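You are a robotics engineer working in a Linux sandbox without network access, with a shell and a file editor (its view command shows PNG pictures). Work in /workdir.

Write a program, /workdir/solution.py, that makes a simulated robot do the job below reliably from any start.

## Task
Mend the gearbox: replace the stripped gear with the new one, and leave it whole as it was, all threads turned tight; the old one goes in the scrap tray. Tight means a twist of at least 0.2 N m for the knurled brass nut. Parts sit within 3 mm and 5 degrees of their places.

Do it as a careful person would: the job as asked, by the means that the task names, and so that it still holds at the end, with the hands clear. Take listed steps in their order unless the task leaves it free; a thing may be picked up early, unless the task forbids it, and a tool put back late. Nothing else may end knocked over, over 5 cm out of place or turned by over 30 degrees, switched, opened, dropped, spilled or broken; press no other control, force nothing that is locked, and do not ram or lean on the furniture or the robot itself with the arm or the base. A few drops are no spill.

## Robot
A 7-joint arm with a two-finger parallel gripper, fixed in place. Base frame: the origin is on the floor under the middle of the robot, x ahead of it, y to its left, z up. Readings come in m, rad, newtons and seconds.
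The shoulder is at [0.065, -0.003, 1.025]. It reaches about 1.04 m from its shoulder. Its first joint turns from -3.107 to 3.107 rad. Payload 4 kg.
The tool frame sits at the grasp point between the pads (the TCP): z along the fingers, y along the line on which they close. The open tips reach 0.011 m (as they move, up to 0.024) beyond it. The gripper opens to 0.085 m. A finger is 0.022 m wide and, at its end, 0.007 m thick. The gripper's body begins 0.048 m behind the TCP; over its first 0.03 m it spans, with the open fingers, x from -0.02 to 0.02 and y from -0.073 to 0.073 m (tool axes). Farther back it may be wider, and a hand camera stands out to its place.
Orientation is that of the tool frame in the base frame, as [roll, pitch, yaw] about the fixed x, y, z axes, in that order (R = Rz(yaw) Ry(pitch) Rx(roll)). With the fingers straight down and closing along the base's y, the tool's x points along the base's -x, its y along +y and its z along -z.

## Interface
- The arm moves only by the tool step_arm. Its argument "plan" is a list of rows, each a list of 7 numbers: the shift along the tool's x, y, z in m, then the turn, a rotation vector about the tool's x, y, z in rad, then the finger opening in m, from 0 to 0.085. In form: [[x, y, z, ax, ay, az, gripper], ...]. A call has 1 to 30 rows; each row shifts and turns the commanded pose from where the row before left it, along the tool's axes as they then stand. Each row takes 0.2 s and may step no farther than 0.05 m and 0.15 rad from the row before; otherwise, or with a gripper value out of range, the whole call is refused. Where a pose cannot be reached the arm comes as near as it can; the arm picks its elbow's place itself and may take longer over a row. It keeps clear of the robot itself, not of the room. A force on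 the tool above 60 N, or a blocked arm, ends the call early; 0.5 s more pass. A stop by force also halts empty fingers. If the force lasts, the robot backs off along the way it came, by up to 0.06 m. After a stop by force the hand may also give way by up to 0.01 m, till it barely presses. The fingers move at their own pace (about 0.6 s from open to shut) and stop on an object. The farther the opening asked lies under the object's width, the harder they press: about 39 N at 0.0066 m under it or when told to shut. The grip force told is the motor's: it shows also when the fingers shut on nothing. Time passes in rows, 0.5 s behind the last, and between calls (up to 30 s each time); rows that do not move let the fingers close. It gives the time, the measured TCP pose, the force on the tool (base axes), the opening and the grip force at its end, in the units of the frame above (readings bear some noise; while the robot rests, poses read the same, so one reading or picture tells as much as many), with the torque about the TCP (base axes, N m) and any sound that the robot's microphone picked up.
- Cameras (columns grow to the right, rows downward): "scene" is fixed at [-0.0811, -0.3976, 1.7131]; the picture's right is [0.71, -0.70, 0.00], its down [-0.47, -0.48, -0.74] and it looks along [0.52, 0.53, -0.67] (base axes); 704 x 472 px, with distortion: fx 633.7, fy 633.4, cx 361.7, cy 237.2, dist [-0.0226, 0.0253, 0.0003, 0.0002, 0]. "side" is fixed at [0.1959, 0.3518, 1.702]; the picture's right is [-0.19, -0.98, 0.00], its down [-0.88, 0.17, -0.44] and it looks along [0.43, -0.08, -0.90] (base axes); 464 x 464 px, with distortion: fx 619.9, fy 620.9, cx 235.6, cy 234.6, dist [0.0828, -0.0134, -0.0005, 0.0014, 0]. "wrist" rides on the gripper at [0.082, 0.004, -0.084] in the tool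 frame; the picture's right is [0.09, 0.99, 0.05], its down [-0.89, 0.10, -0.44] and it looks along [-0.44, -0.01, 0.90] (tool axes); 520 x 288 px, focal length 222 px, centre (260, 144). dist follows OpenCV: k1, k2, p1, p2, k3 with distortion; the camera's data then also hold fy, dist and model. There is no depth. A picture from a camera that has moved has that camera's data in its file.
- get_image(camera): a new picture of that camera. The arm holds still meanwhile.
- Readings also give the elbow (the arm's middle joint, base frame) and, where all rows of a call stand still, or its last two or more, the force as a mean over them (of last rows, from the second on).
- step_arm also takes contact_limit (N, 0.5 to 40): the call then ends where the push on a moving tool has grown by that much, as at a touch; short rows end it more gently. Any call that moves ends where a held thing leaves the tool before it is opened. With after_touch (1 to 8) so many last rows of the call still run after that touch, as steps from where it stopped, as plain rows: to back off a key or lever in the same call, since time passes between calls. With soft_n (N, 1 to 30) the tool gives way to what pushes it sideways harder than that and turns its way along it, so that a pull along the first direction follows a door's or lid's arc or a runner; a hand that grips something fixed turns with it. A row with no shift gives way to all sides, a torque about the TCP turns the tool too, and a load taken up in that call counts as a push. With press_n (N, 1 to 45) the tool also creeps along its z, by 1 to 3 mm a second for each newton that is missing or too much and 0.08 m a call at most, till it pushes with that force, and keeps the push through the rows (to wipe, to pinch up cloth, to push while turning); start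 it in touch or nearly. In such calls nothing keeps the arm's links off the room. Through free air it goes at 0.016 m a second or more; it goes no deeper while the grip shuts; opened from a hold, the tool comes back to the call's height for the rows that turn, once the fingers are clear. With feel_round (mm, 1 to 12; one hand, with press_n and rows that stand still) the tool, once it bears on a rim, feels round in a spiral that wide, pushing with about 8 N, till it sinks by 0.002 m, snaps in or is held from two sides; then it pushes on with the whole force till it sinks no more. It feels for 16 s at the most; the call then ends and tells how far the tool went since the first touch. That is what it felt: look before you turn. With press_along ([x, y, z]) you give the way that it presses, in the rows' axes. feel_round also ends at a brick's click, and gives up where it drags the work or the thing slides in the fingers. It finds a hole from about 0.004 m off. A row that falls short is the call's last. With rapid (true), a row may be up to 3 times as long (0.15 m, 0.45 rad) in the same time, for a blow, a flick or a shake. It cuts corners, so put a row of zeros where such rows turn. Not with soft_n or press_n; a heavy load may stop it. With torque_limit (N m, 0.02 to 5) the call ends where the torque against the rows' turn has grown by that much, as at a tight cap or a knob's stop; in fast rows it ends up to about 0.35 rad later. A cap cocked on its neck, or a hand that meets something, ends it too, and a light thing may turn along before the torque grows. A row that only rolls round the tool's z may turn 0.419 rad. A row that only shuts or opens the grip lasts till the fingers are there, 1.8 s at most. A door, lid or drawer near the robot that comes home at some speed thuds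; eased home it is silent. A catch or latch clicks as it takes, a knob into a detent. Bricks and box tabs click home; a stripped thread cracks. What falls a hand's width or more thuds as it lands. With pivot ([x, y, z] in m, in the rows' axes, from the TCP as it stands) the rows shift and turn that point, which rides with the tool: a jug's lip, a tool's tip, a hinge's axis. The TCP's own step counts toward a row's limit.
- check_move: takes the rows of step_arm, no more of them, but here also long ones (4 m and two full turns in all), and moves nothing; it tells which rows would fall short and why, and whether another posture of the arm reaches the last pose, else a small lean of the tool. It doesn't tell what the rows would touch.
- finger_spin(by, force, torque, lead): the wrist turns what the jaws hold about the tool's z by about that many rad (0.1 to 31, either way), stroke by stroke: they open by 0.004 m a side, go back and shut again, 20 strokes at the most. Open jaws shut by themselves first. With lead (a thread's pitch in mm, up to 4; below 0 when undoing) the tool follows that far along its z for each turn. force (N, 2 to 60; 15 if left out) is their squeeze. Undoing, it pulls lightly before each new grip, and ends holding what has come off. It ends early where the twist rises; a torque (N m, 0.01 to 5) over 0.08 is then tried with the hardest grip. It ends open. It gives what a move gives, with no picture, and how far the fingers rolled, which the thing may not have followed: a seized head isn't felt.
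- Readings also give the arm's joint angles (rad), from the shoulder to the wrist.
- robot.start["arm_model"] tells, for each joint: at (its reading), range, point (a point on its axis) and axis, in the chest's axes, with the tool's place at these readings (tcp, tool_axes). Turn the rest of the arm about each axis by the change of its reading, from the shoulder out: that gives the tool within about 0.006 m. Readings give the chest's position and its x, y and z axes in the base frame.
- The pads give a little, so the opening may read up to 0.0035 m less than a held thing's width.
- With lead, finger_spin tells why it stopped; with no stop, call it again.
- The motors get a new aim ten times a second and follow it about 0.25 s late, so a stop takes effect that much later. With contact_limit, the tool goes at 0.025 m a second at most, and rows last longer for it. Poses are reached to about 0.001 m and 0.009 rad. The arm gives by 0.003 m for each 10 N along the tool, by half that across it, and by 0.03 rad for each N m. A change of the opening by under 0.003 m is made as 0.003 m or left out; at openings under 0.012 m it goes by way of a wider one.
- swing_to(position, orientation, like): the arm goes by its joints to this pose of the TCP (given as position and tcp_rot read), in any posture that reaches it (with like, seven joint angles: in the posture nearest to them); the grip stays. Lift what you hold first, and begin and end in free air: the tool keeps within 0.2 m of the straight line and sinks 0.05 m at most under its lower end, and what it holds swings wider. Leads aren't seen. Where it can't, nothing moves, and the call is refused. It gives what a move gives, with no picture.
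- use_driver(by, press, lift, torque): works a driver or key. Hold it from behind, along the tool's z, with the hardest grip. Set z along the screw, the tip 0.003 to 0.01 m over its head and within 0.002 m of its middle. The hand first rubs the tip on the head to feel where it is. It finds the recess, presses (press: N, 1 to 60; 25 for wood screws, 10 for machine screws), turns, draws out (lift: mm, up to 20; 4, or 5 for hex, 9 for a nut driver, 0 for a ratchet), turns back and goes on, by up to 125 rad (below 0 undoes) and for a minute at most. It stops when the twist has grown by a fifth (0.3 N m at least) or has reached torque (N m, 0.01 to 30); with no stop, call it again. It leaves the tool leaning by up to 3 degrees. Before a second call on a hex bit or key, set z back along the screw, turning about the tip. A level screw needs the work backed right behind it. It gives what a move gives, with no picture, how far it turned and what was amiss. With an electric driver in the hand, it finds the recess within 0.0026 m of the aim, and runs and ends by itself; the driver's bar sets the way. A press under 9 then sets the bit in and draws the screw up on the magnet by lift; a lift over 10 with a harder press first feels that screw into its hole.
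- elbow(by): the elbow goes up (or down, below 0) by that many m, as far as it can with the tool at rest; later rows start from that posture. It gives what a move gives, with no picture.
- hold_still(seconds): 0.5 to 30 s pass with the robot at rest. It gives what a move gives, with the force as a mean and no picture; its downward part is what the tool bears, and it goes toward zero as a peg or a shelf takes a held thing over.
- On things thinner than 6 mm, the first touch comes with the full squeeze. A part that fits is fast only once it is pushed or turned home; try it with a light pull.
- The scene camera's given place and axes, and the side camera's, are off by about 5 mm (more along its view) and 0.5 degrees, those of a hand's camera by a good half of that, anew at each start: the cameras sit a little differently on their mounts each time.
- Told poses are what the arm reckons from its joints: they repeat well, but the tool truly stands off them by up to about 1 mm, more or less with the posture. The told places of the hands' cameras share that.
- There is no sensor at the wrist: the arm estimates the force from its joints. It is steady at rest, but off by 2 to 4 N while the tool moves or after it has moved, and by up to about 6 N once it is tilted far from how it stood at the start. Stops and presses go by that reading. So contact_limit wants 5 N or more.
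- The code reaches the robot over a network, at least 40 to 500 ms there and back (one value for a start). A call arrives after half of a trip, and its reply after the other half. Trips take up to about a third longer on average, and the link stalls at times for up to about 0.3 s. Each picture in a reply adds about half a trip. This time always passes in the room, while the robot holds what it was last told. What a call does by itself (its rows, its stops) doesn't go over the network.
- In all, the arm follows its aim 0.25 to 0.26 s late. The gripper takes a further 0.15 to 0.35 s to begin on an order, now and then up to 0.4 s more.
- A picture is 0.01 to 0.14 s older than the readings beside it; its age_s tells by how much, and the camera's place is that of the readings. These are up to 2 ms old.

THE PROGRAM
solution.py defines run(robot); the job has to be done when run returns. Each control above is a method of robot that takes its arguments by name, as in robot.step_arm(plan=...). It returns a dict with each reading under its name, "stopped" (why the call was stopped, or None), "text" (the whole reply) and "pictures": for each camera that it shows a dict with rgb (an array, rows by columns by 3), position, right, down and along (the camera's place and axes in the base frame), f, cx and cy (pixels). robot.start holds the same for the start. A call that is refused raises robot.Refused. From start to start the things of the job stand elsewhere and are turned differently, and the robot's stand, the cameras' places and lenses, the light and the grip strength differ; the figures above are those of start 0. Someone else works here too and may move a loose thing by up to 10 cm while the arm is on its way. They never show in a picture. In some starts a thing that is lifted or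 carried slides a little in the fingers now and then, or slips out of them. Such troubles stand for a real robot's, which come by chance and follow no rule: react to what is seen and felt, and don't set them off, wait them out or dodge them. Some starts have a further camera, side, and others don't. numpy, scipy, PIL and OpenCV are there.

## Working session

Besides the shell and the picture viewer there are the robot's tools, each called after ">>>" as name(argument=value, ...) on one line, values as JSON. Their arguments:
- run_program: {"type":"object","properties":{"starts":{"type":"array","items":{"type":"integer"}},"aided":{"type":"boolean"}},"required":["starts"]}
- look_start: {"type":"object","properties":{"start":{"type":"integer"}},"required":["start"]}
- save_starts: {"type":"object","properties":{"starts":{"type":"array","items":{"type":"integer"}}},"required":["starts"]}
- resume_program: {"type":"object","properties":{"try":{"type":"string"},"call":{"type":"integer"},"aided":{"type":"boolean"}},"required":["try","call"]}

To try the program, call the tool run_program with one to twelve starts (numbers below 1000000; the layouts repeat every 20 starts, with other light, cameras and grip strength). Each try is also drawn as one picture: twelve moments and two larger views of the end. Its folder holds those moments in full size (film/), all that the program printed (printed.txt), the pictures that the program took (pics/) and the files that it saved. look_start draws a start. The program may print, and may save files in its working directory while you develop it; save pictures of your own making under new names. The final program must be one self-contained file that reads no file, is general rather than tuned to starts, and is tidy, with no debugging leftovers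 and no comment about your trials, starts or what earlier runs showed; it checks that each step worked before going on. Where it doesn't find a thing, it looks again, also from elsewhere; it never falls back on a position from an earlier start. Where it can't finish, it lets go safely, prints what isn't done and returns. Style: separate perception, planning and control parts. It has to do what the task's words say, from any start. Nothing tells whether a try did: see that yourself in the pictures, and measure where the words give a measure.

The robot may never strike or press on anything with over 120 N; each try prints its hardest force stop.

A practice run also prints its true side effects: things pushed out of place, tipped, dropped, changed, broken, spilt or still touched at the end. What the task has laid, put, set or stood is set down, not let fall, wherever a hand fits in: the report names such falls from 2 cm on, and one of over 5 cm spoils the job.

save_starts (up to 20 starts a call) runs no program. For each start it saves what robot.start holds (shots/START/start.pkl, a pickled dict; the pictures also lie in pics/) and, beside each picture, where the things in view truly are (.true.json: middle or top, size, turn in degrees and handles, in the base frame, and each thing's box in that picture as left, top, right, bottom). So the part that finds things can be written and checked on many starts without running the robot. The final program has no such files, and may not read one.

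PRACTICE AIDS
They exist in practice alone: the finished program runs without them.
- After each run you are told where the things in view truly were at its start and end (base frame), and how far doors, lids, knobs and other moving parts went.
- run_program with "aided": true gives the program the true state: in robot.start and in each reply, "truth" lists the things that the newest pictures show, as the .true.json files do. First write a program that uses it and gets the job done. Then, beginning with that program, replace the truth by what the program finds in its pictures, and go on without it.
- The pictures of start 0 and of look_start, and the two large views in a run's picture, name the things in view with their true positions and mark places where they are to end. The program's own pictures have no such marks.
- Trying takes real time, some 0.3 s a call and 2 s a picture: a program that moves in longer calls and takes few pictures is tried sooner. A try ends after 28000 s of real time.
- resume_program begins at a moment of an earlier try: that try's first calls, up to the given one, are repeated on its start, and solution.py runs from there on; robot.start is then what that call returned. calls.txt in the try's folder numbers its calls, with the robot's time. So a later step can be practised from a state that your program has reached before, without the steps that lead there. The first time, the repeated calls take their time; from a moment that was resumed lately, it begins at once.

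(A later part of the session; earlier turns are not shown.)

>>> run_program(starts=[6,43,45,47,48,49], aided=true)

```text
start 6: the program ran to its end; ended at 854 s after 279 calls; force stops 0; side effects: none; picture: runs/016_start6/film.png
truly, at the start (base frame, m): output gear middle [0.675, 0.163, 0.778], turned -90.0 degrees; new gear middle [0.793, 0.134, 0.746], turned 161.0 degrees; bearing bridge middle [0.675, 0.213, 0.794], turned -90.0 degrees; knurled brass nut middle [0.675, 0.205, 0.806], turned -178.0 degrees; stripped gear middle [0.675, 0.205, 0.778], turned -90.0 degrees; scrap tray top [0.704, 0.0, 0.74], turned -59.0 degrees; knurled nut middle [0.571, -0.135, 0.743], turned -75.0 degrees; red lamp middle [0.639, -0.12, 0.749], turned -40.0 degrees; scrap tray middle [0.704, 0.0, 0.746], turned -59.0 degrees
truly, at the end (base frame, m): output gear middle [0.675, 0.163, 0.778], turned -90.0 degrees; new gear middle [0.675, 0.205, 0.778], turned 165.0 degrees; bearing bridge middle [0.675, 0.213, 0.794], turned -90.0 degrees; knurled brass nut middle [0.675, 0.205, 0.806], turned -21.0 degrees; stripped gear middle [0.703, -0.001, 0.75], turned -90.0 degrees; scrap tray top [0.704, 0.0, 0.74], turned -59.0 degrees; scrap tray middle [0.704, 0.0, 0.746], turned -59.0 degrees; red lamp middle [0.639, -0.12, 0.749], turned -40.0 degrees; knurled nut middle [0.571, -0.135, 0.743], turned -75.0 degrees; square pillar middle [0.797, -0.163, 0.803], turned -54.0 degrees; pillar stand middle [0.797, -0.163, 0.746], turned -54.0 degrees
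Trying again: the new gear has to be gripped anew, squarely.
Done: the gearbox is mended and the stripped gear lies in the tray.
real 517 cpu 15

start 43: the program ran to its end; ended at 742 s after 273 calls; force stops 0; side effects: none; picture: runs/016_start43/film.png
truly, at the start (base frame, m): output gear middle [0.622, 0.335, 0.782], turned -85.0 degrees; new gear middle [0.664, 0.196, 0.751], turned 97.0 degrees; bearing bridge middle [0.618, 0.385, 0.798], turned -85.0 degrees; knurled brass nut middle [0.618, 0.378, 0.811], turned 26.0 degrees; stripped gear middle [0.618, 0.378, 0.782], turned -85.0 degrees; scrap tray top [0.534, 0.348, 0.744], turned -84.0 degrees
truly, at the end (base frame, m): output gear middle [0.622, 0.335, 0.782], turned -85.0 degrees; new gear middle [0.619, 0.377, 0.782], turned 96.0 degrees; bearing bridge middle [0.618, 0.385, 0.798], turned -85.0 degrees; knurled brass nut middle [0.618, 0.378, 0.81], turned -24.0 degrees; stripped gear middle [0.534, 0.345, 0.754], turned -85.0 degrees; scrap tray top [0.534, 0.348, 0.744], turned -84.0 degrees; scrap tray middle [0.534, 0.348, 0.751], turned -84.0 degrees
Trying again: the tray has been moved.
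Done: the gearbox is mended and the stripped gear lies in the tray.
real 481 cpu 12

start 45: the program ran to its end; ended at 711 s after 247 calls; force stops 0; side effects: none; picture: runs/016_start45/film.png
truly, at the start (base frame, m): output gear middle [0.685, 0.081, 0.777], turned -93.0 degrees; new gear middle [0.568, 0.038, 0.746], turned 123.0 degrees; bearing bridge middle [0.688, 0.129, 0.792], turned -93.0 degrees; knurled brass nut middle [0.688, 0.122, 0.804], turned -93.0 degrees; stripped gear middle [0.688, 0.122, 0.777], turned -93.0 degrees; scrap tray top [0.749, -0.04, 0.74], turned 39.0 degrees
truly, at the end (base frame, m): output gear middle [0.685, 0.081, 0.777], turned -93.0 degrees; new gear middle [0.687, 0.122, 0.777], turned 116.0 degrees; bearing bridge middle [0.688, 0.129, 0.792], turned -93.0 degrees; knurled brass nut middle [0.688, 0.122, 0.804], turned -11.0 degrees; stripped gear middle [0.751, -0.04, 0.75], turned -93.0 degrees; scrap tray top [0.749, -0.04, 0.74], turned 39.0 degrees; scrap tray middle [0.749, -0.04, 0.747], turned 39.0 degrees; square pillar middle [0.768, -0.249, 0.803], turned -37.0 degrees; red lamp middle [0.58, -0.24, 0.747], turned -110.0 degrees; pillar stand middle [0.768, -0.249, 0.746], turned -37.0 degrees; knurled nut middle [0.517, -0.229, 0.743], turned -108.0 degrees; leaflet middle [0.977, 0.092, 0.862], turned -89.0 degrees
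Done: the gearbox is mended and the stripped gear lies in the tray.
real 423 cpu 12

start 47: the program ran to its end; ended at 765 s after 249 calls; force stops 0; side effects: none; picture: runs/016_start47/film.png
truly, at the start (base frame, m): output gear middle [0.545, 0.275, 0.787], turned -86.0 degrees; new gear middle [0.464, 0.086, 0.756], turned 159.0 degrees; bearing bridge middle [0.542, 0.325, 0.803], turned -86.0 degrees; knurled brass nut middle [0.542, 0.317, 0.815], turned -86.0 degrees; stripped gear middle [0.542, 0.317, 0.787], turned -86.0 degrees; scrap tray top [0.58, 0.096, 0.75], turned -46.0 degrees; red lamp middle [0.531, -0.038, 0.758], turned -78.0 degrees; scrap tray middle [0.58, 0.096, 0.756], turned -46.0 degrees; square pillar middle [0.645, -0.026, 0.813], turned -71.0 degrees; knurled nut middle [0.43, -0.074, 0.753], turned -124.0 degrees; pillar stand middle [0.645, -0.026, 0.756], turned -71.0 degrees
truly, at the end (base frame, m): output gear middle [0.545, 0.275, 0.787], turned -86.0 degrees; new gear middle [0.542, 0.317, 0.787], turned 155.0 degrees; bearing bridge middle [0.542, 0.325, 0.803], turned -86.0 degrees; knurled brass nut middle [0.542, 0.317, 0.815], turned -29.0 degrees; stripped gear middle [0.582, 0.098, 0.76], turned -86.0 degrees; scrap tray top [0.58, 0.096, 0.75], turned -46.0 degrees; square pillar middle [0.645, -0.026, 0.813], turned -71.0 degrees; scrap tray middle [0.58, 0.096, 0.756], turned -46.0 degrees; red lamp middle [0.531, -0.038, 0.758], turned -78.0 degrees; pillar stand middle [0.645, -0.026, 0.756], turned -71.0 degrees; knurled nut middle [0.43, -0.074, 0.753], turned -124.0 degrees
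Done: the gearbox is mended and the stripped gear lies in the tray.
real 469 cpu 13

start 48: the program ran to its end; ended at 738 s after 297 calls; force stops 0; side effects: none; picture: runs/016_start48/film.png
truly, at the start (base frame, m): output gear middle [0.673, 0.167, 0.788], turned -92.0 degrees; new gear middle [0.602, -0.045, 0.757], turned 176.0 degrees; bearing bridge middle [0.675, 0.216, 0.803], turned -92.0 degrees; knurled brass nut middle [0.675, 0.209, 0.815], turned -92.0 degrees; stripped gear middle [0.675, 0.209, 0.788], turned -92.0 degrees; scrap tray top [0.7, 0.008, 0.751], turned -93.0 degrees; knurled nut middle [0.53, -0.131, 0.754], turned -85.0 degrees; red lamp middle [0.623, -0.135, 0.759], turned -46.0 degrees; square pillar middle [0.766, -0.13, 0.814], turned -137.0 degrees; crossbar middle [0.522, -0.426, 0.757], turned -111.0 degrees; scrap tray middle [0.7, 0.008, 0.758], turned -93.0 degrees; pillar stand middle [0.766, -0.13, 0.757], turned -137.0 degrees; gate foot middle [0.718, -0.37, 0.765], turned -84.0 degrees
truly, at the end (base frame, m): output gear middle [0.673, 0.167, 0.788], turned -92.0 degrees; new gear middle [0.674, 0.209, 0.788], turned 133.0 degrees; bearing bridge middle [0.675, 0.216, 0.803], turned -93.0 degrees; knurled brass nut middle [0.675, 0.209, 0.815], turned -10.0 degrees; stripped gear middle [0.7, 0.008, 0.761], turned -85.0 degrees; scrap tray top [0.7, 0.008, 0.751], turned -93.0 degrees; square pillar middle [0.766, -0.13, 0.814], turned -137.0 degrees; scrap tray middle [0.7, 0.008, 0.758], turned -93.0 degrees; red lamp middle [0.623, -0.135, 0.759], turned -46.0 degrees; knurled nut middle [0.53, -0.131, 0.754], turned -85.0 degrees; pillar stand middle [0.766, -0.13,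 0.757], turned -137.0 degrees; leaflet middle [1.001, 0.07, 0.883], turned -86.0 degrees
Trying again: the new gear has to be gripped anew, squarely.
Done: the gearbox is mended and the stripped gear lies in the tray.
real 460 cpu 19

start 49: the program ran to its end; ended at 300 s after 81 calls; force stops 0; side effects: none; picture: runs/016_start49/film.png
truly, at the start (base frame, m): output gear middle [0.581, 0.135, 0.784], turned -95.0 degrees; new gear middle [0.516, 0.102, 0.752], turned 109.0 degrees; bearing bridge middle [0.586, 0.186, 0.8], turned -95.0 degrees; knurled brass nut middle [0.585, 0.178, 0.813], turned -94.0 degrees; stripped gear middle [0.585, 0.178, 0.784], turned -95.0 degrees; scrap tray top [0.712, -0.067, 0.746], turned -106.0 degrees; red lamp middle [0.514, -0.158, 0.753], turned -141.0 degrees; square pillar middle [0.644, -0.159, 0.809], turned -120.0 degrees
truly, at the end (base frame, m): output gear middle [0.581, 0.135, 0.784], turned -95.0 degrees; new gear middle [0.516, 0.102, 0.752], turned 109.0 degrees; bearing bridge middle [0.586, 0.186, 0.8], turned -95.0 degrees; knurled brass nut middle [0.582, 0.012, 0.749], turned -128.0 degrees; stripped gear middle [0.585, 0.178, 0.784], turned -95.0 degrees; scrap tray top [0.712, -0.067, 0.746], turned -106.0 degrees; square pillar middle [0.644, -0.159, 0.809], turned -120.0 degrees; scrap tray middle [0.712, -0.067, 0.753], turned -106.0 degrees; red lamp middle [0.514, -0.158, 0.753], turned -141.0 degrees; pillar stand middle [0.644, -0.159, 0.752], turned -120.0 degrees; knurled nut middle [0.466, -0.233, 0.749], turned -70.0 degrees; leaflet middle [0.925, 0.044, 0.876], turned -98.0 degrees; lap clock middle [0.695, -0.36, 0.765], turned -93.0 degrees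; clock stand middle [0.695, -0.36, 0.749], turned -93.0 degrees; gate foot middle [0.547, -0.385, 0.76], turned -87.0 degrees
Trying again: a move was cut short: out of reach.
Stopped, as the brass nut can't be laid down. Not done: take off the nut and the bridge; put the stripped gear in the tray; fit the new gear; put the bridge back; screw the nut tight; see that the stripped gear is still in the tray.
real 175 cpu 7
```

```bash
cd /workdir; wc -l dev/src/*.py; ls runs | tail -20
```

```text
  187 dev/src/10_geometry.py
  100 dev/src/12_parts.py
  148 dev/src/20_pictures.py
  258 dev/src/22_finding.py
  160 dev/src/24_bench.py
  312 dev/src/30_planning.py
  158 dev/src/40_control.py
  380 dev/src/50_job.py
 1703 total
013_start9
014_start1
015_start0
015_start1
015_start2
015_start27
015_start29
015_start3
015_start4
015_start5
015_start6
015_start7
015_start8
015_start9
016_start43
016_start45
016_start47
016_start48
016_start49
016_start6
```

```bash
cd /workdir; cat dev/src/40_control.py
```

```text
# ======================================================================================
# Control: moving the arm and the fingers
# ======================================================================================

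TOUCH = 6  # N
TIGHTENING_TWIST = 0.35  # N m, well over the 0.2 that is asked for, as the reading is coarse
THREAD_PITCH = 1.0  # mm


class Mishap(Exception):
    """Something went wrong that another attempt may put right."""


class Unfinished(Exception):
    """A step can't be brought to its end."""


class Arm:
    """Keeps the commanded pose, the measured one and what the fingers hold."""

    def __init__(self, robot, linkage):
        self.robot, self.linkage = robot, linkage
        self.opening = WIDE_OPEN
        self.grasp = None
        self._read(robot.start)
        self.aim = self.pose

    def _read(self, reply):
        self.pose, self.width = pose_in(reply), reply["gripper_width"]
        self.joints = np.array(reply["joint angles"])
        self.stop = reply["stopped"] or ("out of reach" if "out of reach" in reply["text"] else "")

    def _call(self, control, **arguments):
        try:
            self._read(control(**arguments))
        except self.robot.Refused as refusal:
            raise Mishap(f"a move was refused: {refusal}") from refusal
        self.aim = self.pose

    @property
    def yaw(self):
        return self.linkage.yaw_and_lean(self.aim)[0]

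    @property
    def holding(self):
        return (self.grasp is not None and "left the tool" not in self.stop
                and -0.006 < self.width - self.grasp.width < 0.004)

    def _check_grasp(self):
        if self.grasp is not None and not self.holding:
            raise Mishap(f"the {self.grasp.part.name} is not between the pads")

    def _rows(self, way):
        """Rows along some poses, rounded as the robot takes them, and the pose where they end."""
        rows, pose = [], self.aim
        for waypoint in way:
            step = waypoint.within(pose)
            shift, rotation = step.origin.round(4), turn_between(np.eye(3), step.axes).round(3)
            rows.append([*shift.tolist(), *rotation.tolist(), round(float(self.opening), 4)])
            pose = pose.carrying(Frame(shift, turn(rotation)))
        return rows, pose

    def move(self, goal, step=0.035, **options):
        """Go straight to a pose. Returns False if a touch ended the move before that."""
        way = self.linkage.between(self.aim, goal, step, roll=0.14)
        line = unit(goal.origin - self.aim.origin)
        for first in range(0, len(way), 30):
            rows, end = self._rows(way[first:first + 30])
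            self._call(self.robot.step_arm, plan=rows, **options)
            if not self.stop:
                self.aim = end
                if "press_n" not in options and np.linalg.norm(self.pose.origin - end.origin) > 0.008:
                    self.stop = "the hand is held back"
            elif "row's line" in self.stop:
                self.aim = goal.shifted(line * (line @ (self.pose.origin - goal.origin)))
            self._check_grasp()
            if self.stop and "contact_limit" not in options:
                raise Mishap(f"a move was cut short: {self.stop}")
            if self.stop:
                return False
        return True

    def feel_to(self, goal, force=TOUCH):
        return self.move(goal, step=0.003, contact_limit=force)

    def swing(self, goal):
        """Go to a pose by the joints, into the posture with the elbow up."""
        posture = self.linkage.posture(goal)
        if posture is None:
            self.move(goal)
            return
        self._call(self.robot.swing_to, position=goal.origin.tolist(), like=posture.tolist(),
                   orientation=Rotation.from_matrix(goal.axes).as_euler("xyz").tolist())
        self._check_grasp()
        if self.stop:
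            raise Mishap(f"a swing was cut short: {self.stop}")
        self.aim = goal

    def cross(self, goal):
        """Go to a pose through free air, and end in the usual posture."""
        waypoints = self.linkage.between(self.aim, goal, step=1.0, roll=0.9)
        if len(waypoints) == 1:
            self.move(goal)
        for waypoint in waypoints:
            self.swing(self.linkage.pulled_in(waypoint))

    def set_fingers(self, opening):
        self.opening = opening
        self.move(self.aim)

    def close_on(self, grasp):
        self.grasp = grasp
        self.set_fingers(grasp.tight)

    def let_go(self):
        grasp, self.grasp = self.grasp, None
        self.set_fingers(grasp.loose)

    def feel_round(self):
        """Press the held part down and search sideways until it sinks."""
        self._call(self.robot.step_arm, plan=self._rows([self.aim] * 10)[0], press_n=8, feel_round=3)
        self._check_grasp()

    def press_and_turn(self, angle, force):
        self.move(replace(self.aim, axes=turn(angle * UP) @ self.aim.axes), press_n=force)
        self.aim = replace(self.aim, origin=at_height(self.aim.origin, self.pose.origin[2]))

    def start_thread(self):
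        """Turn the held nut under a light push. Returns whether it then resists a light pull."""
        self.press_and_turn(-1.3, force=5)
        start = self.aim
        self.move(start.shifted(0.007 * UP), step=0.001, contact_limit=15)
        caught = self.pose.origin[2] < start.origin[2] + 0.0012
        self.move(start.shifted(0.001 * UP), step=0.002)
        return caught

    def unscrew(self, grasp):
        """Spin a nut off its thread, and keep hold of it."""
        for _ in range(6):
            self._call(self.robot.finger_spin, by=-31.0, force=40, lead=-THREAD_PITCH)
            if self.stop:
                break
        if "come off" not in self.stop:
            self.opening = grasp.loose
            raise Mishap(f"the nut did not come off in the fingers: {self.stop}")
        self.close_on(grasp)

    def tighten(self):
        """Spin the held nut down, and let go of it. Returns whether the full twist was reached."""
        self.opening, self.grasp = self.grasp.loose, None
        for _ in range(6):
            self._call(self.robot.finger_spin, by=31.0, force=20, lead=THREAD_PITCH,
                       torque=TIGHTENING_TWIST)
            if self.stop:
                break
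        return "rose to the torque" in self.stop
```

```bash
cd /workdir; cat dev/src/50_job.py
```

```text
# ======================================================================================
# The job
# ======================================================================================

ATTEMPTS = 12
HOVER = 0.025
# Where the gearbox is pictured from to calibrate the camera: along, across, above, and the turn.
CALIBRATION_VIEWS = ((0.03, -0.04, 0.11, 0), (0, 0.025, 0.06, 0.85), (0, -0.025, 0.06, -1.7),
                     (0, 0, 0.06, 0))
# The points of the bench that are pictured for its map: along, across, and the camera's turn.
SURVEY_VIEWS = ((0.1, 0.04, 0), (0.28, 0.04, 0), (0.28, -0.12, 0), (0.06, -0.15, 0), (-0.08, -0.1, 0),
                (-0.17, -0.08, -1.57), (-0.14, 0.08, -1.57), (0.02, 0.1, -1.57), (0.2, 0.12, -1.57))
# Where a thing shows in close pictures, as slopes from the camera's axis: right and down.
CLOSE_VIEWS = ((-0.15, -0.3), (0.4, -0.05), (-0.2, 0.1))


class Mender:
    """Looks, plans and moves in turn, and checks what came of each step."""

    def __init__(self, robot):
        self.camera = WristCamera(robot)
        self.linkage = Linkage(robot.start, self.camera.on_tool)
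        self.arm = Arm(robot, self.linkage)
        self.planner = Planner(self.linkage, self.camera.on_tool)
        self.overview_height = self.linkage.shoulder[2] + 0.04
        self.bench = None
        self.tumbled = set()  # parts that may lie any way up
        self.nut_tight = False

    # ---- looking ----

    def picture(self):
        return self.camera.picture(self.arm.width)

    def search_for_gearbox(self):
        """Picture one stretch of the bench after another, from three places, until the gearbox shows."""
        shoulder = self.linkage.shoulder
        levels = shoulder[2] + np.arange(-0.4, -0.1, 0.012)
        for radius, middle in ((0.58, 0.27), (0.5, 0.32), (0.62, 0.2), (0.58, -0.27), (0.58, -0.8)):
            pictures = []
            for azimuth in middle + np.array([-0.17, 0, 0.17]):
                station = at_height(shoulder + radius * heading(azimuth), self.overview_height)
                self.arm.swing(Frame(station, attitude(azimuth - np.pi)))
                pictures.append(self.picture())
            gearbox = find_gearbox(pictures, shoulder + radius * heading(middle), 0.4, levels)
            if gearbox is not None:
                return gearbox
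        raise Unfinished("the gearbox is nowhere to be seen")

    def measure_gearbox(self):
        """Find the gearbox, and calibrate the camera on it by close pictures and a touch."""
        arm, rough = self.arm, self.search_for_gearbox()
        self.linkage.gearbox = rough
        yaw = self.planner.work_yaw(rough)
        over = Frame(rough.origin, turn(yaw * UP))
        stations = [self.linkage.pulled_in(Frame(over.to_world(offset), attitude(yaw + roll)))
                    for *offset, roll in CALIBRATION_VIEWS]
        arm.cross(self.linkage.pulled_in(stations[0].raised_to(self.overview_height)))
        pictures = []
        for station in stations:
            arm.cross(station)
            pictures.append(self.picture())
        rough = find_gearbox(pictures, rough.origin, 0.12,
                             rough.origin[2] + np.arange(-0.03, 0.03, 0.005)) or rough

        above = Frame(rough.origin + 0.055 * UP, attitude(yaw))
        arm.opening = 0.0
        arm.move(above, step=0.002)
        if arm.move(above.shifted(-0.03 * UP), step=0.002, contact_limit=TOUCH):
            raise Unfinished("there is no nut where the pictures show it")
        nut_top = arm.pose.origin[2] - tip_reach(0)
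        arm.move(above)

        gearbox, self.camera.mount, score = fit_gearbox(pictures, rough, nut_top)
        if score < FOUND:
            raise Unfinished("the gearbox can't be made out from close by")
        self.camera.balance = colour_balance(pictures, gearbox)
        self.bench, self.linkage.gearbox = Bench(gearbox), gearbox

    def survey(self, spread=1.0):
        """Pictures of the bench round the gearbox, from high above."""
        yaw = self.planner.work_yaw(self.bench.gearbox)
        ground = Frame(at_height(self.bench.gearbox.origin, self.bench.table), turn(yaw * UP), spread)
        self.rise(self.overview_height)
        self.arm.opening = WIDE_OPEN
        pictures = []
        for along, across, roll in SURVEY_VIEWS:
            point = ground.to_world([along, across, 0])
            self.arm.cross(self.planner.viewpoint(point, self.overview_height, yaw + roll))
            pictures.append(self.picture())
        return pictures

    def look_at(self, point, distance, count):
        """Pictures of a point from different sides, as near as the room allows."""
        room, yaw = Room(self.bench), self.planner.work_yaw(self.bench.gearbox)
        pictures = []
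        for right, down in CLOSE_VIEWS[:count]:
            pose = self.planner.viewpoint(point, point[2] + distance, yaw, right, down)
            while pose.origin[2] < min(self.planner.clear_height(room, [pose], WIDE_OPEN),
                                       self.overview_height):
                pose = self.planner.viewpoint(point, pose.origin[2] + 0.015, yaw, right, down)
            self.travel(pose, WIDE_OPEN)
            pictures.append(self.picture())
        return pictures

    def take_stock(self):
        """Map the bench, and make sure that the new gear and the tray are there."""
        bench, pictures = self.bench, self.survey()
        for part in (TRAY, NEW_GEAR):
            place = locate(part, pictures, bench.gearbox.origin, 0.45, bench)
            if place is not None:
                bench.places[part] = place
        for picture in pictures:
            bench.note(picture)
        for part in (TRAY, NEW_GEAR):
            if part not in bench.places:
                self.find(part)

    def find(self, part):
        """See from close by where a part is now, searching ever wider if it has gone."""
        bench = self.bench
        misses = 0 if part in bench.places else 3
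        for _ in range(ATTEMPTS):
            if misses < 3:
                middle, radius = bench.places[part].origin, (0.13, 0.2, 0.2)[misses]
                distance = (0.08, 0.19, 0.13)[misses] + 0.04 * (part is TRAY)
                pictures = self.look_at(middle, distance, 3 if misses or part in self.tumbled else 2)
            elif misses < 5:
                middle, radius = bench.gearbox.origin, 0.5
                pictures = self.survey(spread=(0.85, 1.5)[misses - 3])
            else:
                break
            place = on_stud(part, pictures, bench.gearbox) if bench.may_be_on_stud(part) else None
            place = place or locate(part, pictures, middle, radius, bench, part in self.tumbled)
            if place is None:
                misses += 1
                continue
            bench.update(part, place, pictures)
            if misses < 3 and apart(place.origin, middle) < 0.04:
                return place
            misses = 0
        raise Unfinished(f"the {part.name} is nowhere to be seen")

    def shift_of_load(self):
        """How far along the pads the held part lies from where it should, or None if it is not seen."""
        picture, grasp = self.picture(), self.arm.grasp
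        tool = self.camera.tool_in(picture)
        return shift_in_hand(grasp.part, picture, tool, tool.carrying(grasp.place))

    # ---- moving things ----

    def rise(self, height):
        if height > self.arm.aim.origin[2] + 0.001:
            self.arm.move(self.linkage.pulled_in(self.arm.aim.raised_to(height)), step=0.025)

    def travel(self, goal, opening=None):
        """Go up, across and down to a pose; empty fingers take the given opening on the way."""
        arm = self.arm
        room = Room(self.bench, arm.grasp and arm.grasp.part)
        width = opening or arm.width
        way = map(self.linkage.pulled_in, self.linkage.between(arm.aim, goal, step=0.015, roll=0.15))
        height = min(max(self.planner.clear_height(room, [arm.aim], arm.width, arm.grasp),
                         self.planner.clear_height(room, way, width, arm.grasp)), self.overview_height)
        self.rise(height)
        if opening not in (None, arm.opening):
            arm.set_fingers(opening)
        arm.cross(self.linkage.pulled_in(goal.raised_to(height)))
        if height > goal.origin[2]:
            clear = min(self.planner.clear_height(room, [goal], arm.width, arm.grasp), height)
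            arm.move(self.linkage.pulled_in(goal.raised_to(clear)), step=0.02)
            if clear > goal.origin[2] and not arm.feel_to(goal):
                raise Mishap("the hand met something on its way down")

    def take(self, part):
        """Grip a part and lift it free."""
        arm, bench = self.arm, self.bench
        pose, grasp = self.planner.grasp(bench, Room(bench, part), part)
        if pose is None:
            raise Mishap(f"the hand can't get at the {part.name}")
        self.travel(pose.shifted(HOVER * UP), grasp.loose)
        mounted = bench.is_on_stud(part)
        if not mounted:
            place = tracked(part, self.picture(), bench.places[part])
            if place is None:
                raise Mishap(f"the {part.name} has been moved")
            bench.places[part], pose = place, grasp.pose_for(place)
        arm.feel_to(pose)
        if arm.pose.origin[2] > pose.origin[2] + 0.003:
            raise Mishap(f"the fingers can't get down round the {part.name}")

        # Closing pads centre the part between them.
        offset = arm.pose.to_local(bench.places[part].origin) * [1, 0, 1]
        grasp = replace(grasp, place=replace(grasp.place, origin=offset))
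        if part is NUT and mounted and bench.rise_over_seat(NUT) < THREAD_TOP + 0.002:
            self.nut_tight = False
            arm.unscrew(grasp)
        else:
            arm.close_on(grasp)
            arm.grasp = replace(grasp, place=grasp.place.shifted([self.shift_of_load() or 0, 0, 0]))
        self.lift_free()

    def lift_free(self):
        """Draw the held part up off the stud or the bench; let go of it if it is stuck."""
        arm, bench, part = self.arm, self.bench, self.arm.grasp.part
        bench.places[part] = arm.pose.carrying(arm.grasp.place)
        depth = bench.entry_height(part) - bench.rise_over_seat(part) if bench.is_on_stud(part) else 0
        if not arm.feel_to(arm.aim.shifted((max(depth, 0) + 0.008) * UP), force=25):
            self.release()
            raise Mishap(f"the {part.name} is stuck")

    def release(self):
        """Open the fingers and lift them off the part."""
        arm, part = self.arm, self.arm.grasp.part
        place = self.bench.places[part] = arm.pose.carrying(arm.grasp.place)
        if place.tilt > 0.2:
            self.tumbled.add(part)
        else:
            self.tumbled.discard(part)
        arm.let_go()
        arm.move(arm.aim.shifted(HOVER * UP), step=0.008)

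    def lower_to(self, pose):
        """Lower the held part until it bears. Returns whether that was about where it should."""
        self.arm.move(pose.shifted(-0.008 * UP), step=0.002, contact_limit=TOUCH)
        return self.arm.pose.origin[2] < pose.origin[2] + 0.008

    def park(self):
        """Lay the held part on the mat, as upright as the grasp allows."""
        arm, bench, grasp = self.arm, self.bench, self.arm.grasp
        for _ in range(3):
            pose = self.planner.parking(bench, Room(bench, grasp.part), grasp, arm.yaw)
            if pose is None:
                break
            self.travel(pose.shifted(0.016 * UP))
            if self.lower_to(pose):
                self.release()
                return
            bench.note_obstacle(grasp.part, arm.pose.carrying(grasp.place))
        raise Unfinished(f"there is no room to lay down the {grasp.part.name}")

    def scrap(self):
        """Lay the held gear in the tray."""
        arm, bench = self.arm, self.bench
        pose = self.planner.scrapping(bench, Room(bench, OLD_GEAR), arm.grasp, arm.yaw)
        if pose is None:
            raise Mishap("the hand can't get at the tray")
        self.travel(pose.shifted(0.03 * UP))
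        if not tracked(TRAY, self.picture(), bench.places[TRAY]):
            raise Mishap("the tray has been moved")
        if not self.lower_to(pose):
            raise Mishap("the gear met something above the tray's floor")
        self.release()

    def thread_on(self, rest=0.0):
        """Lower the held part over the stud, to a height above its seat."""
        arm, bench, part = self.arm, self.bench, self.arm.grasp.part
        if arm.grasp.slant > 0.06:
            raise Mishap(f"the {part.name} has to be gripped anew, squarely")
        pose = self.planner.seating(bench, Room(bench, part), arm.grasp)
        if pose is None:
            raise Mishap(f"the {part.name} can't be fitted as it is held")
        self.travel(pose.shifted((bench.entry_height(part) + 0.012) * UP))
        shift = self.shift_of_load()
        if shift is None or abs(shift) > 0.0012:
            raise Mishap(f"the {part.name} has slid in the fingers")
        bottom = pose.origin[2] + rest
        for twist in (0.05, -0.1, 0.17, -0.24, None):
            arm.feel_to(replace(arm.aim, origin=at_height(arm.aim.origin, bottom - 0.005)), force=8)
            short = arm.pose.origin[2] - bottom
            if short < 0.0035:
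                return
            if twist and part is NEW_GEAR and short < 0.012:  # its teeth stand on the others'
                arm.press_and_turn(twist, force=10)
            elif twist:
                arm.feel_round()
        raise Mishap(f"the {part.name} doesn't go down over the stud")

    def fit(self):
        self.thread_on()
        self.release()

    def screw_on(self):
        arm, bench = self.arm, self.bench
        self.thread_on(rest=THREAD_TOP)
        if not (arm.start_thread() or arm.start_thread()):
            raise Mishap("the nut's thread doesn't catch")
        bench.places[NUT] = seat_of(NUT, bench.gearbox)
        self.nut_tight = arm.tighten()
        arm.move(arm.aim.shifted(HOVER * UP), step=0.008)

    def free_hand(self):
        """After a mishap: lay down what is still held. Returns whether it was dropped instead."""
        arm = self.arm
        for _ in range(3):
            if arm.holding:
                with suppress(Mishap):
                    self.lift_free()
                    self.park()
        if arm.holding:
            raise Unfinished(f"the {arm.grasp.part.name} can't be laid down")
        if arm.grasp is None:
            return False
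        part, held = arm.grasp.part, arm.pose.carrying(arm.grasp.place)
        self.release()
        ground = Room(self.bench, part).known[0][self.bench.cells(held.origin)]
        self.bench.places[part] = lying_on(part, held, ground)
        self.tumbled.add(part)
        return True

    def bring(self, part, deliver, arrived, look_first=True):
        """Take a part and deliver it, until it is seen to have arrived."""
        dropped = False
        for attempt in range(ATTEMPTS):
            try:
                if part is OLD_GEAR:
                    self.find(TRAY)
                if attempt or look_first:
                    self.find(part)
                    if arrived(part) and (self.bench.is_parked(part) or not dropped):
                        return
                dropped = False
                self.take(part)
                deliver()
            except Mishap as mishap:
                print(f"Trying again: {mishap}.")
                dropped = self.free_hand()
        raise Unfinished(f"the {part.name} didn't get there in {ATTEMPTS} attempts")

    def withdraw(self):
        """Set down whatever is still held, and take the hand clear."""
        arm = self.arm
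        with suppress(Mishap, Unfinished):
            self.free_hand()
        with suppress(Mishap):
            if arm.holding:
                arm.feel_to(replace(arm.aim, origin=at_height(arm.aim.origin, self.bench.table)))
                self.release()
        arm.grasp = None
        with suppress(Mishap):
            self.rise(self.overview_height)

    # ---- the steps ----

    def open_up(self):
        for part in (NUT, BRIDGE):
            self.bring(part, self.park, self.bench.is_parked, look_first=False)

    def scrap_old_gear(self):
        self.bring(OLD_GEAR, self.scrap, self.bench.is_in_tray,
                   look_first=not self.bench.is_seated(OLD_GEAR))

    def fit_new_gear(self):
        self.bring(NEW_GEAR, self.fit, self.bench.is_seated)

    def fit_bridge(self):
        self.bring(BRIDGE, self.fit, self.bench.is_seated)

    def fit_nut(self):
        self.bring(NUT, self.screw_on, lambda nut: self.nut_tight and self.bench.is_seated(nut))


def run(robot):
    mender = Mender(robot)
    steps = [("find the gearbox", mender.measure_gearbox),
             ("find the new gear and the tray", mender.take_stock),
             ("take off the nut and the bridge", mender.open_up),
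             ("put the stripped gear in the tray", mender.scrap_old_gear),
             ("fit the new gear", mender.fit_new_gear),
             ("put the bridge back", mender.fit_bridge),
             ("screw the nut tight", mender.fit_nut),
             ("see that the stripped gear is still in the tray", mender.scrap_old_gear)]
    try:
        while steps:
            steps[0][1]()
            steps.pop(0)
        print("Done: the gearbox is mended and the stripped gear lies in the tray.")
    except (Mishap, Unfinished) as trouble:
        print(f"Stopped, as {trouble}. Not done: {'; '.join(name for name, _ in steps)}.")
    finally:
        mender.withdraw()
```

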